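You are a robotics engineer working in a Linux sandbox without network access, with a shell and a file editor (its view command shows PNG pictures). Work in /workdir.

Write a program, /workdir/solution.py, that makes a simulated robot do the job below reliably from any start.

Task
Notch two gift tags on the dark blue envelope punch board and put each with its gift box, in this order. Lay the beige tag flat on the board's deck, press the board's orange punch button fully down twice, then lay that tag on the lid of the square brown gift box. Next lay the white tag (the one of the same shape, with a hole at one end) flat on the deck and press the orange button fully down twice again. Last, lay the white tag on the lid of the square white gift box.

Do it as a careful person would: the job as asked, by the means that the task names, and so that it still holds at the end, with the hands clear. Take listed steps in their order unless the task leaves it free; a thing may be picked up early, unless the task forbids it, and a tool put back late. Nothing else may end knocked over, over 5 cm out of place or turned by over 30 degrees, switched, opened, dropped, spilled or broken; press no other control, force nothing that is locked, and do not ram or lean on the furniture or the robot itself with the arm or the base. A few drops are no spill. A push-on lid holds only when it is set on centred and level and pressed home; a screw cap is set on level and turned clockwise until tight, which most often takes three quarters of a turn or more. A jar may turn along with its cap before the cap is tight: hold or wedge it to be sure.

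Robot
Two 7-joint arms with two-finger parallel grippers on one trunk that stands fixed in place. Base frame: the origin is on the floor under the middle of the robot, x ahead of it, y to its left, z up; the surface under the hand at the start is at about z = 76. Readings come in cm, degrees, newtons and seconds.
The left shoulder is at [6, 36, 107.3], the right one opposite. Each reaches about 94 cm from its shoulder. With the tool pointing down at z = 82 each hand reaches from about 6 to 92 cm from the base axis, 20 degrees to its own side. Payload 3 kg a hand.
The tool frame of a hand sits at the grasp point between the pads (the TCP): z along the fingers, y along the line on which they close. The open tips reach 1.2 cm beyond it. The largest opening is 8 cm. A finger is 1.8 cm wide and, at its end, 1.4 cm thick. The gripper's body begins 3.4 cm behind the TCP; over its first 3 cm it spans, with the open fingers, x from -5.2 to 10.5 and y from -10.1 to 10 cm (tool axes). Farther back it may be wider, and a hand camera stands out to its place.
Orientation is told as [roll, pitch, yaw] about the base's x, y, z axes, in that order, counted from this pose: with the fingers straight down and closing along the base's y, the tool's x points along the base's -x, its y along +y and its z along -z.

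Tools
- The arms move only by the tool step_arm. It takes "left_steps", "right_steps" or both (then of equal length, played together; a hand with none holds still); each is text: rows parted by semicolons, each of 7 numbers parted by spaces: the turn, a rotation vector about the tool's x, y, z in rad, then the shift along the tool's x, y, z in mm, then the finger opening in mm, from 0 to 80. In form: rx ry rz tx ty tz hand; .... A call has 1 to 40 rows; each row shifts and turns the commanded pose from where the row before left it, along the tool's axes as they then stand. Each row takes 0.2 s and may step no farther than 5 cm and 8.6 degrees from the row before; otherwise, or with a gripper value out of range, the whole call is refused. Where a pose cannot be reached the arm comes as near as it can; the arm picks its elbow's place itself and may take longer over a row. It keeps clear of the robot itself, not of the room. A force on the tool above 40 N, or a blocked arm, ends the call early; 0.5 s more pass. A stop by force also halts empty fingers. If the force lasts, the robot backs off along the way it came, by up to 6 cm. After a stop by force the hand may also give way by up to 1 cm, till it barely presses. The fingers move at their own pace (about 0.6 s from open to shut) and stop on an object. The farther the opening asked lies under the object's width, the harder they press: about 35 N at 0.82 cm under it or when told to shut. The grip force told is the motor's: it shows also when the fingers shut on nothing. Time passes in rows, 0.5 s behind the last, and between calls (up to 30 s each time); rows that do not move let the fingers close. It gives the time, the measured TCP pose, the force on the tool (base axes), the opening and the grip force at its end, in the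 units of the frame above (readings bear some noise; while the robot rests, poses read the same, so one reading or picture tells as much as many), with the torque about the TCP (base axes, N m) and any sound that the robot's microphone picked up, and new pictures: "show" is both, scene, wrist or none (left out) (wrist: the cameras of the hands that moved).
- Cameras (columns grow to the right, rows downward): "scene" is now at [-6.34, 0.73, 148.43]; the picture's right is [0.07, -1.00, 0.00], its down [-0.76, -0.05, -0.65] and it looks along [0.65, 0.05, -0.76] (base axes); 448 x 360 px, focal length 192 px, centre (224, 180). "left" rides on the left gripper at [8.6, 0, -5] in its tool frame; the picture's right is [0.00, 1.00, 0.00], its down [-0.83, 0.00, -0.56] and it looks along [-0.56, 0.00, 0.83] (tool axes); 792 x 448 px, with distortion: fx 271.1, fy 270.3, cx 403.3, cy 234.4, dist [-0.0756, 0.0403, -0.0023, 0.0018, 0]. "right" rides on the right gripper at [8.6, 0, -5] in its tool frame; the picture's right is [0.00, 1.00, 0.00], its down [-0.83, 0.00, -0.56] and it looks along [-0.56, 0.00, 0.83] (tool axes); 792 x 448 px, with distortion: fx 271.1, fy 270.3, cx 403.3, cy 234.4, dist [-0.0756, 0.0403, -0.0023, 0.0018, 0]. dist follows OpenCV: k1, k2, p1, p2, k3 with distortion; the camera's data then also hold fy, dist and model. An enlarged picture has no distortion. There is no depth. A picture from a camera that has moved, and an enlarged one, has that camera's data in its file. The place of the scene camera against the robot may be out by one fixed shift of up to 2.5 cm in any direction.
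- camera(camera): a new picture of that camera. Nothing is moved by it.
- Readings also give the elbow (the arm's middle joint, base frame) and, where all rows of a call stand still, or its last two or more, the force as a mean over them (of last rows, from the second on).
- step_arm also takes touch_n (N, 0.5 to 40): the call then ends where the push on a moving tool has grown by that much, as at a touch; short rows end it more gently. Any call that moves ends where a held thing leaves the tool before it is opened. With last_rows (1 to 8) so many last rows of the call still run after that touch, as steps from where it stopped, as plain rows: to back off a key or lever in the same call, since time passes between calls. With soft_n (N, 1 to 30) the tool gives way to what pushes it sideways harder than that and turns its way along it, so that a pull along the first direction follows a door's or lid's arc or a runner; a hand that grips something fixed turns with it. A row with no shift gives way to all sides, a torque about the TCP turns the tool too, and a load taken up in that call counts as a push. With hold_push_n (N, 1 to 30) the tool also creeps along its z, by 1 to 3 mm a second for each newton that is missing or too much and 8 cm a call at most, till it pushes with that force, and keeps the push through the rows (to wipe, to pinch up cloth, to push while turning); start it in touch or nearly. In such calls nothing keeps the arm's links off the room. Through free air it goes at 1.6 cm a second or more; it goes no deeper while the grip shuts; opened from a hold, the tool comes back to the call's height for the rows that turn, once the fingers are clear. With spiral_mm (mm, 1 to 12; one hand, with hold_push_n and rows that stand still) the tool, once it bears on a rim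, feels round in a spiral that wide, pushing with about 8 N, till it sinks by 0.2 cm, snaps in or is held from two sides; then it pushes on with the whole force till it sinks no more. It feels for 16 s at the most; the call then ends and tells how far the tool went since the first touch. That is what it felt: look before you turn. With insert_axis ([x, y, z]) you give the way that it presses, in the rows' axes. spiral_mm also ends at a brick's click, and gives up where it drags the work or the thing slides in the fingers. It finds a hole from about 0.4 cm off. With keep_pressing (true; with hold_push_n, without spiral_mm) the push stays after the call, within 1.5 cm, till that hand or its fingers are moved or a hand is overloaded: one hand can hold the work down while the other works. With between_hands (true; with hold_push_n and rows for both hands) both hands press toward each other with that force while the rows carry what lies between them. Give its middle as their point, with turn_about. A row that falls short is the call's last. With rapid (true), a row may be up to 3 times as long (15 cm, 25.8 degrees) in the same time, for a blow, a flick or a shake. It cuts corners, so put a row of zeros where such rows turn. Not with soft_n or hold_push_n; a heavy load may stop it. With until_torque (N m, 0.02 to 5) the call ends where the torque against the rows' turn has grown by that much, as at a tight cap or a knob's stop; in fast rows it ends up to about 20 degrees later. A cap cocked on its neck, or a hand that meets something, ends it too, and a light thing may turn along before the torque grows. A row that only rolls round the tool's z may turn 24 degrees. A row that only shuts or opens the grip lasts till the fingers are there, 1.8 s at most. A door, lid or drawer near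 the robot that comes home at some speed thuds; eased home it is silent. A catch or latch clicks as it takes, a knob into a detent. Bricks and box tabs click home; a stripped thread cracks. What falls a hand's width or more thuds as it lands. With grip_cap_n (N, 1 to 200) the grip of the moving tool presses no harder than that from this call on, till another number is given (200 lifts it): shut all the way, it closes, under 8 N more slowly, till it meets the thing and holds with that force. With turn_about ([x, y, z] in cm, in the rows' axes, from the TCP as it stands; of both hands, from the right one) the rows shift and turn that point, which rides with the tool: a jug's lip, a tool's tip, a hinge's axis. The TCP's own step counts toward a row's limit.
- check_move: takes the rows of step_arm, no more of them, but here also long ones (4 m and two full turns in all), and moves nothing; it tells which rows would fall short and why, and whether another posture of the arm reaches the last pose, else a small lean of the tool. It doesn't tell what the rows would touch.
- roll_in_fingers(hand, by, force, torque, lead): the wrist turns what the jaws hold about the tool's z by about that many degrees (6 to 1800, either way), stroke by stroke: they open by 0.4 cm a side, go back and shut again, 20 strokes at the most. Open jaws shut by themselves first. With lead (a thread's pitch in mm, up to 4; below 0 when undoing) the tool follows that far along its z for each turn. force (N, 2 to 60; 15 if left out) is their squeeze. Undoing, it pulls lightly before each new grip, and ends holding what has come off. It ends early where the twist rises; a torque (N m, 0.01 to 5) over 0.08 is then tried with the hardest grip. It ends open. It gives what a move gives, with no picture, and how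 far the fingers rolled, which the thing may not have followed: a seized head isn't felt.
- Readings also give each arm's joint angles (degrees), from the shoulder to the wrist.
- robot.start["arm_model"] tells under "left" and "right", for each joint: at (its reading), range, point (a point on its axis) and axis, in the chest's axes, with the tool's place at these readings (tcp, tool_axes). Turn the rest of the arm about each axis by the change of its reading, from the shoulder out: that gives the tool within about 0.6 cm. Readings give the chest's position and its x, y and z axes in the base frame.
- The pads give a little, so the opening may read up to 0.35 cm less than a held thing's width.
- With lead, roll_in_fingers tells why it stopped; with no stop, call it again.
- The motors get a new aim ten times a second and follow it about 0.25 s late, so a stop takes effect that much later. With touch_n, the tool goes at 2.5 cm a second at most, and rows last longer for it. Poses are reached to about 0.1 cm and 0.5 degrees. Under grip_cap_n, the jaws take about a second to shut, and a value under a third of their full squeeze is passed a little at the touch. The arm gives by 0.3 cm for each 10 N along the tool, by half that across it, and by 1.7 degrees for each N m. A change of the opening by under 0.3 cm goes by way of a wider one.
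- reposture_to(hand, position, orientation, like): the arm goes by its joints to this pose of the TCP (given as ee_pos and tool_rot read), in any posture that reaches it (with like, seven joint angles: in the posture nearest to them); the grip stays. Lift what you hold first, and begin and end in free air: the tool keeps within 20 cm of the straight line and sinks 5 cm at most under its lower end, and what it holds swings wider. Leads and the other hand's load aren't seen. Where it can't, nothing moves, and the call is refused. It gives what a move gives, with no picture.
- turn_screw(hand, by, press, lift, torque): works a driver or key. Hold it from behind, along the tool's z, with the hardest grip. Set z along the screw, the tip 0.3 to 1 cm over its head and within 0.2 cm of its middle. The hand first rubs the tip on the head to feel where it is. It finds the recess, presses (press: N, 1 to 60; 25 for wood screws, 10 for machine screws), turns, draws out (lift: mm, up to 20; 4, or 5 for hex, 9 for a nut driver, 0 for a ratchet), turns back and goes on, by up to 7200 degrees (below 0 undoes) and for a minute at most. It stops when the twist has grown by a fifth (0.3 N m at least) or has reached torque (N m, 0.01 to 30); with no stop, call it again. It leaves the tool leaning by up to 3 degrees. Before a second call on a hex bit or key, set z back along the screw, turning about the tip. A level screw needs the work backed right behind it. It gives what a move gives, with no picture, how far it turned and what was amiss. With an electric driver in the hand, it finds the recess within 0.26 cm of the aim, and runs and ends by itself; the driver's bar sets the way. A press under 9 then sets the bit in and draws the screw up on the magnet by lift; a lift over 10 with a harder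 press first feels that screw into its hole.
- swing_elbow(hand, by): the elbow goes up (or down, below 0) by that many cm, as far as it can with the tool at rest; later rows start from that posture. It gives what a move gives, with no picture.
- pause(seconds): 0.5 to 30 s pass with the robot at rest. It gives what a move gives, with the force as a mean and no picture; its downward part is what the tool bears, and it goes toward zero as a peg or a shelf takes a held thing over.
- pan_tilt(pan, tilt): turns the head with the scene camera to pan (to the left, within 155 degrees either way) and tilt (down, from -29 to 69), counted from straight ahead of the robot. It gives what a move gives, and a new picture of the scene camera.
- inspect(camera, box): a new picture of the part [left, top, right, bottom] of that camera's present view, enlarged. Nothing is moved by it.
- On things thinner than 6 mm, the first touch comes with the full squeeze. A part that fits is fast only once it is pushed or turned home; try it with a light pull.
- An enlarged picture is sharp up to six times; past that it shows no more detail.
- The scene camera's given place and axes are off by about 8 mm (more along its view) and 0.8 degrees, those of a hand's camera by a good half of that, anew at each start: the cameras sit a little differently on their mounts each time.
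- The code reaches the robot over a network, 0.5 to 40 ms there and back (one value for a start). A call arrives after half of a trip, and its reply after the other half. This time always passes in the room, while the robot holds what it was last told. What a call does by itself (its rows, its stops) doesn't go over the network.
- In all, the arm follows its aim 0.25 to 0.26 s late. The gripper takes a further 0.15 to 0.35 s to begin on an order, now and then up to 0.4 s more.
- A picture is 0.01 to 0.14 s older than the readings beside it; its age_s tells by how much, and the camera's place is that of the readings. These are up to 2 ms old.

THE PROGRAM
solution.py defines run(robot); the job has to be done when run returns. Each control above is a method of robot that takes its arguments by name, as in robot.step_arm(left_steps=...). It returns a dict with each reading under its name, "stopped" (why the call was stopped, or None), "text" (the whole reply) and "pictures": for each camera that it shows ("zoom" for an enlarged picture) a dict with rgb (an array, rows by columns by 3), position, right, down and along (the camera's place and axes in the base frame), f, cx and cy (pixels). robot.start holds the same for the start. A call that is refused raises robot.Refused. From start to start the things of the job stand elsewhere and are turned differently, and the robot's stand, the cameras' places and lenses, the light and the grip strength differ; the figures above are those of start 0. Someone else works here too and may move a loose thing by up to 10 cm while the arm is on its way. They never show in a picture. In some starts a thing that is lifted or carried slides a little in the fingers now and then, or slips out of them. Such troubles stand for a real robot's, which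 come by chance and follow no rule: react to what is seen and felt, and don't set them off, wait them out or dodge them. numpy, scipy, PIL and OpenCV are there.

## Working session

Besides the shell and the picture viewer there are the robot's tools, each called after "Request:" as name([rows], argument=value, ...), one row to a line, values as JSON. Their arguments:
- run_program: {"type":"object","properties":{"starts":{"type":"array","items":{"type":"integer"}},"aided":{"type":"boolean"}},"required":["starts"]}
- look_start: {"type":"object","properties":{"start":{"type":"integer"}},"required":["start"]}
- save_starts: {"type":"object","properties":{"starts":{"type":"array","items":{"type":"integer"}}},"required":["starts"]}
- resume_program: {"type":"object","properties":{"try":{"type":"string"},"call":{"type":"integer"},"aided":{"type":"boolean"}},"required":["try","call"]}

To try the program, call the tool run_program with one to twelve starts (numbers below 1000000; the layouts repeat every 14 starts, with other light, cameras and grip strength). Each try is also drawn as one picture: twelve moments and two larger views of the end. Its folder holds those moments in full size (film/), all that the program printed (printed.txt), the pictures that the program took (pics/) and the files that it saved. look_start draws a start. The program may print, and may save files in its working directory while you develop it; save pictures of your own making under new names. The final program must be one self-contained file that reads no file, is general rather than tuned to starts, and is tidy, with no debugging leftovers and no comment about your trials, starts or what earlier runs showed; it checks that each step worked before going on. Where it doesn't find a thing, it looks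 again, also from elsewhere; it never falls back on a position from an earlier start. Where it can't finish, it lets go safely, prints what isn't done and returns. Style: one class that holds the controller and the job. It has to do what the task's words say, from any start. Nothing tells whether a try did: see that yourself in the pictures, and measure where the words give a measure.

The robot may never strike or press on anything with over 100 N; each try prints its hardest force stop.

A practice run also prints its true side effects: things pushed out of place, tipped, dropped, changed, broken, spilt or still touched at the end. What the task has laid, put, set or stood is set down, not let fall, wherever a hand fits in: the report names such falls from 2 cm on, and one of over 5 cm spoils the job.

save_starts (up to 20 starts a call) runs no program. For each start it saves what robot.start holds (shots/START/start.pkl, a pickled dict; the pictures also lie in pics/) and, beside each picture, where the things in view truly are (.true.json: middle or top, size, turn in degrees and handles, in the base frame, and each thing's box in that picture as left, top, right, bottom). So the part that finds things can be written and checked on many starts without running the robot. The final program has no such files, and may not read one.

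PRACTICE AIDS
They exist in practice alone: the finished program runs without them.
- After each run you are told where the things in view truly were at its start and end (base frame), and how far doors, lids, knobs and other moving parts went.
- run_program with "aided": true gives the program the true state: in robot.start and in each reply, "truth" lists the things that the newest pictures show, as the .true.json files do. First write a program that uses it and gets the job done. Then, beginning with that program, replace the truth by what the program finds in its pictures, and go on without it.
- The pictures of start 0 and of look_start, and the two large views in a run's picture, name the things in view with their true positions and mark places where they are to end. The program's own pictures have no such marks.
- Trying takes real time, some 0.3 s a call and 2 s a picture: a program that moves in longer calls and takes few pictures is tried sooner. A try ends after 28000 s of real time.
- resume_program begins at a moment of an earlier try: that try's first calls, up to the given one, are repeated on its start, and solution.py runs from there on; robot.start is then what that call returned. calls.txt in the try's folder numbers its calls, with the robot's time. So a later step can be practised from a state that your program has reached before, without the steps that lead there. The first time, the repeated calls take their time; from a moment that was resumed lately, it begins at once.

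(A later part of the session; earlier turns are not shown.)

```bash
cd /workdir && sed -n 330,720p solution.py
```

```text
    @staticmethod
    def best(fits):
        return max(fits, key=lambda thing: thing.support, default=None)

    # -------------------------------------------------------- things in pictures

    def rim_of(self, tag):
        return self.points_of(tag, self.outline(TAG_OUTLINE, 0.6)[0])

    def other_tag(self, name):
        return self.known[TAGS[1 - TAGS.index(name)]]

    def coincide(self, tag, other):
        turn = self.wrap(self.yaw_of(tag) - self.yaw_of(other), 0, 180)
        return self.apart(tag.pos, other.pos) < 2.5 and abs(turn) < 20

    def contrast(self, view, thing, corners):
        """A thing's log colour, and how it differs from that of the table round it."""
        points, normals = self.outline(corners)
        inner = self.colours(view, thing, [points - gap * normals for gap in (0.5, 1.0)])
        outer = self.colours(view, thing, [points + gap * normals for gap in (1.0, 2.0, 3.0)])
        if not len(inner) or not len(outer):
        return np.median(inner, axis=0), np.median(inner, axis=0) - np.median(outer, axis=0)

    def whiteness(self, view, tag):
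        red, _, blue = self.contrast(view, tag, TAG_OUTLINE)[1]
        return 2 * blue - red

    def eyelet_depth(self, view, tag):
        """How much darker the place of a tag's eyelet is than all round it."""
        circle = np.array([self.heading(angle) for angle in range(0, 360, 30)])
        ring = self.colours(view, tag, EYELET + 0.65 * circle)
        hole = self.colours(view, tag, EYELET + 0.2 * circle)
        if len(ring) < len(circle):
            return 0.0
        return ring.mean(axis=1).min() - hole.mean() if len(hole) else 0.0

    def on_white_lid(self, tag):
        lid = self.known["white box"]
        return abs(tag.pos[2] - LID_TOP) < 1.0 and self.outside(lid, LID_AREA, tag.pos) < 0

    def fits_on_white_lid(self, view):
        """Fits for a tag on the white lid, where only its eyelet and what juts out can be seen."""
        lid, (points, normals) = self.known["white box"], self.outline(TAG_OUTLINE)
        grid = self.at_height(lid.pos, LID_TOP + TAG_THICKNESS) + self.patch(7.5, 7.5, 0.1)
        pixels = self.project(view, grid)
        brightness = self.sample(view.colour, pixels).mean(axis=2)
        spots = self.dark_spots(brightness, 7, 7) * self.sample(view.clear, pixels)
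        eyelet = grid.reshape(-1, 3)[spots.argmax()]
        for rot in map(self.turned, range(0, 360, 4)):
            guess = self.pose(eyelet - rot @ EYELET, rot)
            juts = self.outside(lid, LID_AREA, self.points_of(guess, points)) > 0.25
            if spots.max() > 0.05 and self.on_white_lid(guess):
                yield self.fit(view, (points[juts], normals[juts]), guess, FIT_TIGHT)

    def fit_tag(self, view, guess):
        """The tag nearest to a guess, either way round; tilted only if that fits much better."""
        shape, fits = self.outline(TAG_OUTLINE), []
        for turn in (0, 180):
            start = self.pose(guess.pos, guess.rot @ self.turned(turn))
            tag = self.fit(view, shape, start, FIT_LEVEL)
            if tag.support < 0.9:
                tilted = self.fit(view, shape, self.fit(view, shape, tag, FIT_FREE), FIT_FREE)
                tag = tilted if tilted.support > tag.support + 0.1 else tag
            fits.append(tag)
        if self.on_white_lid(guess):
            fits += self.fits_on_white_lid(view)
        for tag in fits:
            tag.eyelet = self.eyelet_depth(view, tag)
            tag.score = tag.support * min(1.0, tag.seen / 0.7) + np.clip(tag.eyelet, 0, 0.4)
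        return max(fits, key=lambda tag: tag.score)

    def is_plain(self, view, thing):
        face = self.colours(view, thing, self.patch(2.5, 2.0, 0.5))
        return len(face) > 20 and (face[:, 0] - face[:, 2]).std() < 0.12

    def rests(self, tag):
        """Whether a tag in this pose has anything to lie on: when tilted, a low surface."""
        lowest = self.rim_of(tag)[:, 2].min()
        limit = LID_TOP + 2.0 if self.tilt_of(tag) < 8 else DECK_TOP + 0.8
        return TABLE_TOP - 1.5 < lowest < limit

    def is_tag(self, view, tag):
        by_edges = tag.support > 0.8 and tag.score > 0.88 and tag.seen > 0.95 and tag.eyelet > -0.15
        by_eyelet = tag.score > 0.8 and tag.eyelet > (0.08 if self.on_white_lid(tag) else 0.25)
        return (by_edges or by_eyelet) and self.rests(tag) and self.is_plain(view, tag)

    def leaning_planes(self, view):
        """The planes, facing the camera, in which a tag could lean on a box or the board's edge."""
        board = self.known[BOARD]
        props = [(self.points_of(board, (BOARD_AREA[0][0], y, 0)), self.yaw_of(board) + 180, tilt)
                 for y, tilt in product((-9, 0, 9), (11, 19))]
        for name, side, tilt in product(BOXES, range(0, 360, 90), (27, 38, 52, 68)):
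            box, yaw = self.known[name], self.yaw_of(self.known[name]) + side
            props.append((box.pos + LID_AREA[1][0] * self.heading(yaw), yaw, tilt))
        for edge, yaw, tilt in props:
            rot = Rotation.from_euler("yz", (tilt, yaw), degrees=True).as_matrix()
            slope = (edge[2] - TABLE_TOP) / np.sin(np.radians(tilt))
            middle = edge + TAG_THICKNESS * UP + (slope - 3.6) * rot[:, 0]
            sight = view.origin - middle
            if sight @ rot[:, 2] > 0.25 * np.linalg.norm(sight):
                yield self.pose(middle, rot)

    def find_tags(self, view, near, reach, leaning=False):
        """The tags within reach of a pose, or leaning on a box, the likeliest first."""
        shape, cell, turns = self.outline(TAG_OUTLINE), max(0.15, reach / 130), range(0, 360, 8)
        guesses = [near, self.pose(self.spot_on("white box"))]
        for top in (TABLE_TOP, DECK_TOP, LID_TOP):
            plane = self.pose(self.at_height(near.pos, top + TAG_THICKNESS))
            guesses += self.search(view, shape, plane, reach, turns, cell, 3, True)
        for plane in self.leaning_planes(view) if leaning else ():
            guesses += self.search(view, shape, plane, 6.0, turns, 0.2, 1, True)
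        fits = [self.fit_tag(view, guess) for guess in guesses]
        tags = []
        for tag in sorted(fits, key=lambda tag: -tag.score):
            if self.is_tag(view, tag) and not any(self.coincide(tag, other) for other in tags):
                tags.append(tag)
        return sorted(tags, key=lambda tag: 0.03 * self.apart(tag.pos, near.pos) - tag.score)

    def fit_lids(self, view, near, reach):
        shape, plane = self.outline(LID_OUTLINE), self.pose(self.at_height(near.pos, LID_TOP))
        cell = max(0.15, reach / 130)
        guesses = self.search(view, shape, plane, reach, range(0, 90, 5), cell, 12)
        lids = [self.fit(view, shape, guess, FIT_LEVEL) for guess in guesses]
        return [lid for lid in lids if abs(lid.pos[2] - LID_TOP) < 1.6]

    def lid_colour(self, view, lid):
        """The name of the box that has a lid of this colour, if any."""
        colour, against = self.contrast(view, lid, LID_OUTLINE)
        if against[1] < 0.1 or not self.is_plain(view, lid):
            return None
        if against[2] - against[0] > 0.17:
            return "white box"
        return "brown box" if colour[0] - colour[2] > 0.33 else None

    def find_lids(self, name, view, near, reach):
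        """The lids of that box's colour within reach of a pose, the likeliest first."""
        lids = [lid for lid in self.fit_lids(view, near, reach)
                if lid.support > 0.77 and lid.seen > 0.8 and self.lid_colour(view, lid) == name]
        return sorted(lids, key=lambda lid: -lid.support)

    def find_lid_under(self, view, tag, near):
        """The lid at about its known pose, seen past a tag that is held over it."""
        rim = self.points_of(tag, [(-5.1, -3, 0), (5.1, -3, 0), (5.1, 3, 0), (-5.1, 3, 0)])
        lid = self.best(self.fit_lids(self.without(view, rim), near, 1.5))
        return lid if lid and lid.support > 0.58 and lid.seen > 0.3 else None

    def find_boards(self, view, near, reach):
        """The board, as a list of one or none: a dark blue outline round an orange button."""
        grid = self.at_height(near.pos, BUTTON_TOP - 1.2) + self.patch(reach, reach, 0.4)
        pixels = self.project(view, grid)
        colour, clear = self.sample(view.colour, pixels), self.sample(view.clear, pixels)
        redness = colour[..., 0] - colour[..., 2]
        orange, blue = clear * (redness > 1.1), clear * (redness < -0.2)
        likely = cv2.blur(orange, (11, 11)) * cv2.blur(blue, (41, 41))
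        if likely.max() < 0.03:
            return []
        button = self.pose(self.at_height(grid.reshape(-1, 3)[likely.argmax()], DECK_TOP))
        tint = view.colour - np.median(colour[blue > 0], axis=0)
        navy = np.clip(tint[..., 2] - tint[..., 0] - 0.4 * tint[..., 1].clip(0), -0.45, -0.15)
        print_size = 1.8 * view.focal[0] / np.linalg.norm(button.pos - view.origin)
        disc = cv2.getStructuringElement(cv2.MORPH_ELLIPSE, (int(print_size) | 1,) * 2)
        navy = cv2.morphologyEx(navy, cv2.MORPH_CLOSE, disc)
        view, shape = self.showing(view, np.dstack([3 * navy] * 3)), self.outline(BOARD_OUTLINE)
        guesses = self.search(view, shape, button, 2.8, range(-60, 61, 2), 0.2, 4)
        board = self.best(self.fit(view, shape, guess, FIT_ON_PLANE) for guess in guesses)
        return [board] if board and board.support > 0.5 else []

    def find(self, name, view, near, reach):
        if name == BOARD:
            return self.find_boards(view, near, reach)
        if name in BOXES:
            return self.find_lids(name, view, near, reach)
        for leaning in (False, True):
            tags = [tag for tag in self.find_tags(view, near, reach, leaning)
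                    if not self.coincide(tag, self.other_tag(name))]
            if tags and tags[0].support > 0.85:
                break
        return tags

    # ---------------------------------------------------------------------- arms

    def tool(self, hand):
        turn = Rotation.from_euler("xyz", self.readings[f"{hand}_tool_rot"], degrees=True)
        return self.pose(self.readings[f"{hand}_ee_pos"], turn.as_matrix() @ FINGERS_DOWN)

    def width(self, hand):
        return self.readings[f"{hand}_width"]

    def holds_tag(self, hand):
        return self.opening[hand] == SHUT and abs(self.width(hand) - TAG_WIDTH) < 0.5

    @staticmethod
    def mirrored(hand, place):
        return np.multiply(place, (1, SIDE[hand], 1))

    def bearing(self, hand, place):
        return self.angle_of(place - self.mirrored(hand, SHOULDER))

    def spare_reach(self, hand, place, fingers=-UP):
        """How much farther the arm could stretch with the tool there, pointing that way."""
        wrist = place - HAND_LENGTH * fingers - self.mirrored(hand, SHOULDER)
        along = wrist @ fingers
        across = np.linalg.norm(np.cross(wrist, fingers), axis=-1)
        return ARM_LENGTH - np.hypot(across - WRIST_OFFSET, along)

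    def hand_for(self, *places):
        """The nearest hand among those that reach the places, the first place above all."""
        def effort(hand):
            spare = [self.spare_reach(hand, self.at_height(place, DECK_TOP + FINGERTIP))
                     for place in places]
            return [reach < 0.4 * SPARE_REACH for reach in spare], -sum(spare)
        return min(SIDE, key=effort)

    def easy_yaw(self, hand, place, yaw):
        """Of the two ways round to hold the fingers across a line, the one the wrist prefers."""
        return self.wrap(yaw, self.bearing(hand, place) - 20 * SIDE[hand], 180)

    def orientation(self, yaw, lean):
        return Rotation.from_rotvec(lean).as_matrix() @ self.turned(yaw) @ FINGERS_DOWN

    def middle_yaw(self, hand, place):
        """The yaw in the middle of the wrist's range."""
        return self.bearing(hand, place) - 45 * SIDE[hand]

    def attitude(self, hand):
        """The tool's yaw, counted within the wrist's range, and its lean as a rotation vector."""
        tool = self.tool(hand)
        lean = self.lean_to(-tool.rot[:, 2])
        upright = Rotation.from_rotvec(-lean).as_matrix() @ tool.rot @ FINGERS_DOWN
        return self.wrap(self.angle_of(upright[:, 0]), self.middle_yaw(hand, tool.pos)), lean

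    def play(self, hand, rows, **options):
        """Play rows of turn and shift with the present opening; False if they were stopped."""
        for first in range(0, len(rows), 40):
            text = ";".join(" ".join(f"{value:.5f}" for value in (*row, self.opening[hand]))
                            for row in rows[first:first + 40])
            reply = self.robot.step_arm(**{f"{hand}_steps": text}, **options)
            self.readings.update(reply)
            if reply["stopped"]:
                return False
        return True

    def shift_rows(self, hand, shift, stride):
        count = max(1, int(np.ceil(np.linalg.norm(shift) / stride)))
        return [[0, 0, 0, *(self.tool(hand).rot.T @ shift * 10 / count)]] * count

    def shift(self, hand, shift, stride, rest=0, **options):
        return self.play(hand, self.shift_rows(hand, shift, stride) + [[0] * 6] * rest, **options)

    def move(self, hand, places, yaw, lean=np.zeros(3), stride=4.0, turn_within=1.0):
        """Go straight through the places; True if the tool arrives.

        It turns evenly to the given yaw and lean within a share of the way.
        """
        path = np.vstack([self.tool(hand).pos, places])
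        covered = np.r_[0, np.cumsum(np.linalg.norm(np.diff(path, axis=0), axis=1) + 1e-6)]
        first_yaw, first_lean = self.attitude(hand)
        turn = np.hypot(yaw - first_yaw, np.degrees(np.linalg.norm(lean - first_lean)))
        count = int(np.ceil(max(covered[-1] / stride, turn / (7.5 * turn_within))))
        poses = []
        for share in np.linspace(0, 1, count + 1):
            turned = min(1.0, share / turn_within)
            place = [np.interp(share * covered[-1], covered, axis) for axis in path.T]
            poses.append(self.pose(place, self.orientation(
                first_yaw + turned * (yaw - first_yaw), first_lean + turned * (lean - first_lean))))
        self.play(hand, [[*Rotation.from_matrix(a.rot.T @ b.rot).as_rotvec(),
                          *(a.rot.T @ (b.pos - a.pos) * 10)] for a, b in zip(poses, poses[1:])])
        tool, aim = self.tool(hand), poses[-1]
        return (np.linalg.norm(tool.pos - aim.pos) < 1.5
                and np.linalg.norm(tool.rot - aim.rot) < 0.15)

    def grip(self, hand, opening):
        self.opening[hand] = opening
        self.play(hand, [[0] * 6])

    def feel_down(self, hand, place, force=3, slack=0.6):
        """Lower the tool toward a place; True if it touches there, or at most slack higher."""
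        for _ in range(2):
            start = self.tool(hand).pos
            near = self.at_height(place, min(start[2], place[2] + slack + 0.2))
            rows = (self.shift_rows(hand, near - start, 0.2)
                    + self.shift_rows(hand, place - 0.8 * UP - near, 0.09))
            if self.play(hand, rows, touch_n=force):
                return False
            if self.tool(hand).pos[2] < place[2] + slack:
                return True
        return False

    def rise(self, hand, height):
        gain = height - self.tool(hand).pos[2]
        if gain > 0.2:
            self.play(hand, self.shift_rows(hand, min(gain, 1.5) * UP, 0.5)
                      + self.shift_rows(hand, max(gain - 1.5, 0) * UP, 3.0))

    def unwind(self, hand):
        """Bring an arm whose joints have run into their limits back to an easy posture."""
        self.rise(hand, PARKING_PLACE[2])
        self.readings.update(self.robot.reposture_to(
            hand=hand, position=self.mirrored(hand, PARKING_PLACE).tolist(), orientation=[0, 0, 0],
            like=list(self.robot.start[f"{hand}_joint angles"])))

    def park(self, hand):
        place = self.mirrored(hand, PARKING_PLACE)
        if np.linalg.norm(self.tool(hand).pos - place) > 3.0:
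            self.rise(hand, TRAVEL_HEIGHT)
            self.opening[hand] = OPEN
            self.move(hand, place, 0.0)

    def travel(self, hand, place, yaw, lean=np.zeros(3), opening=OPEN):
        """Bring an empty hand to a place above the things, with the other hand out of its way."""
        self.park(OTHER_HAND[hand])
        self.rise(hand, TRAVEL_HEIGHT)
        self.opening[hand] = opening
        if not self.move(hand, place, yaw, lean):
            self.unwind(hand)
            self.move(hand, place, yaw, lean)

    def poise_fingertip(self, hand, point, yaw):
        """Hold the shut fingers over a point, leaning only as far as the reach requires.

        Returns the tool's place at which the fingertip would touch that point.
        """
        bearing = self.bearing(hand, point)
        axis = np.cross(-UP, self.heading(bearing))
        for angle in range(0, 46):
            lean = np.radians(angle) * axis
            fingers = Rotation.from_rotvec(lean).apply(-UP)
            if self.spare_reach(hand, point + 0.5 * UP, fingers) > SPARE_REACH:
                break
        if angle > 0:
            yaw = bearing - 180 * SIDE[hand] * (angle > 10)
        edge = FINGER_HALF_WIDTH * min(1.0, angle / 4) * np.cross(fingers, axis)
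        place = point - FINGERTIP * fingers - edge
        self.travel(hand, place + 14 * UP - 0.3 * angle * self.heading(bearing), yaw, lean, SHUT)
        above = self.at_height(place, max(CARRY_HEIGHT, place[2] + 2.0))
        self.move(hand, [above + 4 * UP, above], yaw, lean)
        return place

    # ------------------------------------------------------------ finding things

    def calibrate(self, hand):
        """Let a camera see its fingers against several backgrounds, so that none can mislead."""
        for yaw in (25, -70, -45, -20, 0):
            self.travel(hand, self.mirrored(hand, PARKING_PLACE), yaw * SIDE[hand])
            self.look(hand)
            if len(self.camera_errors[hand]) >= 3:
                return

    def overviews(self):
        """Views of the whole table, each from another place."""
        for place in VIEWPOINTS:
            for hand in ("right", "left"):
                self.travel(hand, self.mirrored(hand, place), 0.0)
                yield self.look(hand)

    def tell_tags_apart(self, view, tags):
        """Name the two likeliest tags by their colour; False if they aren't told apart."""
        pair = sorted(tags, key=lambda tag: -tag.score)[:2]
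        whiteness = [self.whiteness(view, tag) for tag in pair]
        if len(pair) < 2 or abs(whiteness[1] - whiteness[0]) < 0.1:
            return False
        self.known.update(zip(TAGS, pair if whiteness[0] < whiteness[1] else pair[::-1]))
        return True

    def guesses(self, name):
        """Where a thing may be: where it was last, then wherever overviews suggest."""
        if name in self.known:
            yield self.known[name]
        for view in self.overviews():
            if name not in TAGS:
                yield from self.find(name, view, self.pose(TABLE_MIDDLE), TABLE_REACH)[:2]
                continue
            tags = self.find_tags(view, self.pose(TABLE_MIDDLE), TABLE_REACH, leaning=True)
            rest = [tag for tag in tags if not self.coincide(tag, self.other_tag(name))]
            if len(rest) < len(tags):
                yield from rest[:2]
            elif self.tell_tags_apart(view, tags):
                yield self.known[name]

    def look_at(self, name, thing, hand):
        """A view of a thing from close by; for a tag, with the fingers lined up to take it."""
        bearing = self.bearing(hand, thing.pos)
        if name == BOARD:
            place, yaw = thing.pos - 14 * self.heading(bearing) + 18.5 * UP, bearing
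        elif name in BOXES:
            place, yaw = thing.pos + 14 * UP, self.wrap(self.yaw_of(thing), 0, 90)
        else:
            place = thing.pos + self.at_height(8 * thing.rot[:, 2], 14)
            yaw = self.easy_yaw(hand, thing.pos, self.yaw_of(thing))
```

```bash
cd /workdir && sed -n 720,1102p solution.py
```

```text
            yaw = self.easy_yaw(hand, thing.pos, self.yaw_of(thing))
        place += min(0.0, self.spare_reach(hand, place) - SPARE_REACH) * self.heading(bearing)
        self.travel(hand, place, yaw)
        return self.look(hand)

    def locate(self, name, *next_places):
        """Measure a thing from close by, with the hand that is best placed to move it on."""
        for thing in self.guesses(name):
            for _ in range(3):
                view = self.look_at(name, thing, self.hand_for(thing.pos, *next_places))
                found = self.find(name, view, thing, 14.0)
                if not found:
                    break
                settled, thing = self.apart(found[0].pos, thing.pos) < 3.0, found[0]
                if settled:
                    self.known[name] = thing
                    return
        raise RuntimeError(f"the {name} was not found")

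    def take_stock(self):
        """Find all things of the job."""
        for hand in SIDE:
            self.calibrate(hand)
        table, view = self.pose(TABLE_MIDDLE), next(self.overviews())
        for name in (*BOXES, BOARD):
            self.known.update(zip([name], self.find(name, view, table, TABLE_REACH)))
            self.locate(name)
        if not any(self.tell_tags_apart(view, self.find_tags(view, table, TABLE_REACH))
                   for view in self.overviews()):
            raise RuntimeError("a beige and a white tag were not found")

    # ------------------------------------------------------------------ planning

    def deck_spot(self):
        """The point of the deck nearest to its middle that both hands reach from above."""
        offsets = self.patch(3.0, 7.0, 0.1).reshape(-1, 3)
        spots = self.points_of(self.known[BOARD], DECK_MIDDLE + offsets)
        spare = np.min([self.spare_reach(hand, spots + FINGERTIP * UP) for hand in SIDE], axis=0)
        cost = np.abs(offsets) @ (3, 1, 0) + 50 * np.maximum(SPARE_REACH - spare, 0)
        return spots[cost.argmin()]

    def spot_on(self, target):
        if target == BOARD:
            return self.deck_spot()
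        return self.at_height(self.known[target].pos, LID_TOP)

    def yaw_on(self, target, hand):
        """The yaw that lays a tag along the deck, or square on a lid."""
        if target == BOARD:
            return self.easy_yaw(hand, self.known[BOARD].pos, self.yaw_of(self.known[BOARD]) + 90)
        return self.wrap(self.yaw_of(self.known[target]), 0, 90)

    def gap_to_boxes(self, points):
        return np.minimum(*(self.outside(self.known[box], LID_AREA, points) for box in BOXES))

    def on_a_lid(self, tag):
        return tag.pos[2] > LID_TOP - 0.7 and self.gap_to_boxes(tag.pos) < 0.3

    def ground_under(self, tag):
        if self.on_a_lid(tag):
            return LID_TOP
        return DECK_TOP if self.outside(self.known[BOARD], BOARD_AREA, tag.pos) < 0 else TABLE_TOP

    def lies_on(self, name, target):
        tag, thing = self.known[name], self.known[target]
        if target in BOXES:
            return self.on_a_lid(tag) and self.apart(tag.pos, thing.pos) < 1.5
        return (self.tilt_of(tag) < 4 and abs(tag.pos[2] - TAG_THICKNESS - DECK_TOP) < 0.7
                and self.outside(thing, DECK_AREA, self.rim_of(tag)).max() < 0.3)

    def clearance(self, tag, points, wide_points):
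        """The gap between points at a tag's level and the board and boxes where they are higher.

        Against the boxes, the wide points are taken instead.
        """
        board = self.known[BOARD]
        gaps = [self.outside(board, PUNCH_AREA, points), self.gap_to_boxes(wide_points)]
        if self.ground_under(tag) < DECK_TOP or self.tilt_of(tag) > 4:
            gaps.append(self.outside(board, BOARD_AREA, points))
        return np.min([gap.min(axis=-1) for gap in gaps], axis=0)

    def finger_clearance(self, name, places):
        """The room that the opened fingers have beside a tag if they come down at these places."""
        tag, other = self.known[name], self.other_tag(name)
        corners = self.patch(1, 1, 0.25).reshape(-1, 3)
        tips, fingers = (places[..., None, :] + corners * (FINGER_HALF_WIDTH, span, 0)
                         @ self.turned(self.yaw_of(tag)).T
                         for span in (FINGER_SPAN_AT_TIP, FINGER_SPAN_AT_LID))
        room = self.clearance(tag, tips, fingers)
        if self.outside(other, TAG_AREA, self.rim_of(tag)).min() < -0.5:
            return room
        return np.minimum(room, self.outside(other, TAG_AREA, tips).min(axis=-1))

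    def grasp_place(self, name, hand):
        """Where to take a tag, as near to its middle as there is room; None if there is none."""
        tag = self.known[name]
        free = (self.tilt_of(tag) < 4 and self.gap_to_boxes(self.rim_of(tag)).min() > 0.2
                and self.spare_reach(hand, tag.pos) > 0.3 * SPARE_REACH)
        for along in (0.0, -0.8, 0.8, -1.6, 1.6):
            place = self.at_height(self.points_of(tag, (along, 0, 0)),
                                   self.ground_under(tag) + FINGERTIP)
            if self.on_a_lid(tag) or free and self.finger_clearance(name, place) > 0.15:
                return place
        return None

    def way_to_open_ground(self, name):
        """The shortest slide that leaves a tag flat and free, pushing nothing on its way."""
        tag, board = self.known[name], self.known[BOARD]
        if self.ground_under(tag) == DECK_TOP and self.tilt_of(tag) < 4:
            return (self.deck_spot() - tag.pos) * (1, 1, 0)
        rim, ways = self.rim_of(tag), self.patch(12, 12, 1.0).reshape(-1, 3)
        ways = ways[np.linalg.norm(ways, axis=1) > 2.5]
        passing = [rim + share * ways[:, None] for share in np.linspace(0.1, 1, 10)]
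        gaps = np.array([self.clearance(tag, points, points) for points in passing])
        pushes = np.maximum(min(self.clearance(tag, rim, rim), 0.8) - gaps, 0).max(axis=0)
        room = np.min([gaps[-1], self.finger_clearance(name, tag.pos + ways),
                       -self.outside(board, OPEN_GROUND, passing[-1]).max(axis=-1)], axis=0)
        cost = np.linalg.norm(ways, axis=1) + 30 * pushes + 5 * np.maximum(2.5 - room, 0)
        return ways[cost.argmin()]

    def crowding(self, name, places):
        """How hard it would be to take a tag up again from each of these places; 0 is easy."""
        board = self.known[BOARD]
        by_boxes = 7.5 - self.gap_to_boxes(places)
        by_tag = 6.0 - self.outside(self.other_tag(name), TAG_AREA, places)
        by_clutter = np.minimum(7.5 + self.outside(board, OPEN_GROUND, places),
                                self.outside(board, LANE_TO_DECK, places))
        return 2 * np.clip(by_boxes, 0, 3) + 2 * np.clip(by_clutter, 0, 3) + np.clip(by_tag, 0, 2)

    def route(self, name, start, end, yaw):
        """The places to carry a tag through: over open ground, and onto a box end first."""
        if self.apart(start, end) < 5.0:
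            return [self.at_height(end, CARRY_HEIGHT)]
        entry = end - 12.0 * self.heading(yaw) * (self.gap_to_boxes(end) < 0)
        grid = self.patch(16, 40, 4.0).reshape(-1, 3) - (26, 0, 0)
        stops = np.vstack([start, entry, self.points_of(self.known[BOARD], grid)])
        shares = np.linspace(0.02, 0.98, 25)[:, None, None, None]
        crowding = self.crowding(name, stops[:, None] + shares * (stops - stops[:, None]))
        legs = self.apart(stops[:, None], stops) * (1 + crowding.mean(axis=0))
        first, second = np.unravel_index((legs[0][:, None] + legs + legs[1]).argmin(), legs.shape)
        places = stops[first], stops[second], entry, end
        return [self.at_height(place, CARRY_HEIGHT) for place in places]

    # ------------------------------------------------------------- handling tags

    def draw_by_edges(self, name, hand, way):
        """Pinch a tag that leans end on, lightly, and draw it down; False if there is no room."""
        tag = self.known[name]
        slope, cant = tag.rot[2, :2]
        along = np.linspace(np.clip(4.5 - 2.0 / abs(slope), 0.0, 2.2), 3.2, 6) * -np.sign(slope)
        points = tag.pos + np.outer(along, tag.rot[:, 0])
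        points = points[self.finger_clearance(name, points) > 0.1]
        if not len(points):
            return False
        tips = max(points[0][2] - 1.1 - abs(cant) * TAG_WIDTH / 2, TABLE_TOP + 0.1)
        place = self.at_height(points[0], tips + FINGERTIP)
        yaw = self.easy_yaw(hand, place, self.angle_of(tag.rot[:, 1]) + 90)
        self.travel(hand, place + 12 * UP, yaw, opening=ROUND_TAG + 6)
        self.move(hand, self.at_height(place, CARRY_HEIGHT + 1.0), yaw)
        self.shift(hand, place - self.tool(hand).pos, 0.15, touch_n=2)
        if self.tool(hand).pos[2] > place[2] + 0.8:
            return False
        self.grip(hand, LIGHT_GRIP * np.sqrt(1 - cant ** 2))
        end = self.at_height(place + way, TABLE_TOP + FINGERTIP + 0.3)
        self.shift(hand, end - self.tool(hand).pos, 0.4, touch_n=12)
        self.grip(hand, ROUND_TAG)
        return True

    def sweep(self, hand, point, facing, way, force):
        """Set the shut fingers down at a point and move them along, bearing down lightly."""
        place = self.poise_fingertip(hand, point, self.easy_yaw(hand, point, self.angle_of(facing)))
        if self.feel_down(hand, place, 2, slack=1.5):
            self.play(hand, [[0] * 6] * 4 + self.shift_rows(hand, way, 0.2), hold_push_n=force)

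    def slide_free(self, name):
        """Bring a tag that can't be taken as it lies to open ground.

        A flat tag is drawn under a fingertip. One that hangs over the deck's edge is pushed off
        it from behind. One that leans on a box is drawn by its edges, or else by its foot.
        """
        tag, way = self.known[name], self.way_to_open_ground(name)
        hand, rim = self.hand_for(tag.pos, tag.pos + way), self.rim_of(tag)
        ahead = way / np.linalg.norm(way)
        behind = tag.pos - (((tag.pos - rim) @ ahead).max() + 1.6) * ahead
        deck_behind = self.outside(self.known[BOARD], DECK_AREA, behind) < -0.5
        if self.tilt_of(tag) < 4:
            facing = min((self.known[box].pos - tag.pos for box in BOXES), key=np.linalg.norm)
            self.sweep(hand, self.at_height(tag.pos, self.ground_under(tag)), facing, way, 4)
        elif deck_behind and rim[:, 2].max() < LID_TOP - 0.7:
            self.sweep(hand, self.at_height(behind, DECK_TOP), ahead, way + ahead, 2)
        elif abs(tag.rot[2, 0]) < 0.1 or not self.draw_by_edges(name, hand, way):
            foot = rim[rim[:, 2] < rim[:, 2].min() + 0.3].mean(axis=0)
            self.sweep(hand, foot, -tag.rot[:, 2], way, 4)
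        self.rise(hand, TRAVEL_HEIGHT)
        self.known[name] = self.pose(self.at_height(tag.pos + 0.8 * way, TABLE_TOP),
                                     self.turned(self.yaw_of(tag)))

    def pick_up(self, name, hand, place):
        """Take a tag by its long edges, after a last look at it; True if the fingers hold it."""
        tag = self.known[name]
        yaw = self.easy_yaw(hand, place, self.yaw_of(tag))
        self.travel(hand, place + 12 * UP, yaw, opening=ROUND_TAG)
        self.move(hand, self.at_height(place, max(CARRY_HEIGHT, place[2] + 3.0)), yaw)
        view = self.look(hand)
        seen = self.fit_tag(view, tag)
        if not self.is_tag(view, seen) or self.apart(seen.pos, tag.pos) > 0.8:
            return False
        place = place + (seen.pos - tag.pos) * (1, 1, 0)
        self.move(hand, self.at_height(place, self.tool(hand).pos[2]),
                  self.wrap(self.yaw_of(seen), yaw, 180))
        if not self.feel_down(hand, place):
            return False
        self.grip(hand, SHUT)
        if not self.holds_tag(hand):
            self.release(hand)
            return False
        tool = self.tool(hand)
        self.grasp_offset = (seen.pos - tool.pos) @ tool.rot[:, 0]
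        return True

    def held_tag(self, hand):
        tool = self.tool(hand)
        return self.pose(self.points_of(tool, (self.grasp_offset, 0, FINGERTIP - TAG_THICKNESS)),
                         tool.rot @ FINGERS_DOWN)

    def release(self, hand):
        self.grip(hand, ROUND_TAG)
        self.rise(hand, TRAVEL_HEIGHT)

    def carry(self, name, hand, spot, yaw):
        """Carry the held tag just above the boxes; True if it arrives over the spot, still held.

        A tag that slips out is expected a little way back along the route.
        """
        start = self.tool(hand).pos
        route = self.route(name, start, spot + self.grasp_offset * self.heading(yaw), yaw)
        self.rise(hand, CARRY_HEIGHT)
        arrived = self.holds_tag(hand) and self.move(hand, route, yaw, stride=3.0, turn_within=0.8)
        tag = self.known[name] = self.held_tag(hand)
        if not self.holds_tag(hand):
            trail = np.vstack([np.linspace(a, b, int(self.apart(a, b)) + 1)
                               for a, b in zip([start, *route], route)])
            fallen = trail[max(0, self.apart(trail, tag.pos).argmin() - 5)]
            tag.pos = self.at_height(fallen, DECK_TOP)
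        return arrived and self.holds_tag(hand)

    def set_down(self, name, hand, spot, yaw):
        """Carry the held tag to a spot, lower it till the fingers touch there, and let it go."""
        if not self.carry(name, hand, spot, yaw):
            return False
        place = spot + self.grasp_offset * self.heading(yaw) + FINGERTIP * UP
        touched = self.feel_down(hand, place)
        self.known[name] = self.held_tag(hand)
        if not (touched and self.holds_tag(hand)):
            return False
        self.release(hand)
        return True

    def sight_lid(self, name, hand, box):
        """Bring the held tag over a box and check that its lid is still there."""
        yaw = self.yaw_on(box, hand)
        if not self.carry(name, hand, self.spot_on(box) + 2 * self.heading(yaw), yaw):
            return False
        lid = self.find_lid_under(self.look(hand), self.known[name], self.known[box])
        return lid is not None and self.apart(lid.pos, self.known[box].pos) < 1.0

    def deliver(self, name, hand, target):
        """Set the held tag down on its target; True if it got there.

        A hand that can't reach the target leaves the tag on the deck for the other hand. If the
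        target isn't where it was, the tag is put back and the target is looked for anew.
        """
        tag = self.held_tag(hand)
        home, home_yaw = self.at_height(tag.pos, self.ground_under(tag)), self.attitude(hand)[0]
        stop = target if self.spare_reach(hand, self.spot_on(target)) > 0 else BOARD
        in_place = stop not in self.unconfirmed or self.sight_lid(name, hand, stop)
        if in_place and self.set_down(name, hand, self.spot_on(stop), self.yaw_on(stop, hand)):
            return stop == target
        if self.holds_tag(hand):
            self.set_down(name, hand, home, home_yaw)
            self.let_go(hand)
            self.locate(stop)
            self.unconfirmed.discard(stop)
        return False

    def let_go(self, hand):
        """Lower a tag that is still held onto whatever is under it, and open the fingers."""
        if self.holds_tag(hand):
            self.feel_down(hand, self.at_height(self.tool(hand).pos, TABLE_TOP + FINGERTIP))
            self.release(hand)

    def lay(self, name, target):
        """Set a tag down on the deck or on a lid, trying until it is seen to lie there."""
        delivered, missed_at = False, None
        for _ in range(16):
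            self.locate(name, self.spot_on(target))
            if delivered and self.lies_on(name, target):
                return
            tag = self.known[name]
            hand = self.hand_for(tag.pos, self.spot_on(target))
            place = self.grasp_place(name, hand)
            stuck = missed_at is not None and self.apart(missed_at, tag.pos) < 2.5
            delivered, missed_at = False, None
            if place is None or stuck and not self.on_a_lid(tag):
                self.slide_free(name)
            elif self.pick_up(name, hand, place):
                delivered = self.deliver(name, hand, target)
            else:
                missed_at = tag.pos
        raise RuntimeError(f"the {name} could not be laid on the {target}")

    # ------------------------------------------------------------------- the job

    def press_once(self, hand, place):
        """Press the button to its stop and let it up again; True if it went all its way."""
        if not self.feel_down(hand, place, force=2):
            return False
        top = self.tool(hand).pos
        down = -UP - 0.15 * self.heading(self.bearing(hand, place))
        pushed, bottomed = 0.0, False
        for step in (1.2,) + (0.25,) * 8:
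            self.shift(hand, step * down, 0.3, rest=2)
            pushed += step
            bottomed = self.readings[f"{hand}_force"][2] > BUTTON_STOP_FORCE
            if bottomed:
                break
        travel = top[2] - self.tool(hand).pos[2]
        self.shift(hand, 1.2 * UP - pushed * down, 0.6, rest=1)
        return bottomed and travel > 0.75 * BUTTON_TRAVEL

    def press_twice(self):
        presses = 0
        for _ in range(3):
            top = self.at_height(self.known[BOARD].pos, BUTTON_TOP)
            hand = self.hand_for(top)
            place = self.poise_fingertip(hand, top, self.bearing(hand, top))
            while presses < 2 and self.press_once(hand, place):
                presses += 1
            if presses == 2:
                return
            self.locate(BOARD)
        raise RuntimeError("the punch button did not go fully down twice")

    def notch(self, name, box):
        """Press twice with the tag on the deck, as seen before and after."""
        for _ in range(3):
            self.lay(name, BOARD)
            self.locate(BOARD)
            if self.lies_on(name, BOARD):
                self.press_twice()
                self.locate(name, self.spot_on(box))
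                if self.lies_on(name, BOARD):
                    return
        raise RuntimeError(f"the {name} did not stay on the deck")

    def check_still_on(self, name, box):
        self.locate(name, self.spot_on(box))
        if not self.lies_on(name, box):
            self.lay(name, box)

    def do(self):
        steps = []
        for name, box in zip(TAGS, BOXES):
            steps += [(f"notch the {name}", self.notch, name, box),
                      (f"lay the {name} on the {box}", self.lay, name, box)]
        steps.append((f"check the {TAGS[0]} once more", self.check_still_on, TAGS[0], BOXES[0]))
        try:
            self.take_stock()
            while steps:
                _, action, name, box = steps[0]
                action(name, box)
                steps.pop(0)
            print("Both tags are notched and lie on their boxes.")
        except Exception as reason:
            print(f"Stopped: {reason}. Not done: {'; '.join(step[0] for step in steps)}.")
        for hand in SIDE:
            self.let_go(hand)
        for hand in SIDE:
            self.park(hand)


def run(robot):
    TagJob(robot).do()
```

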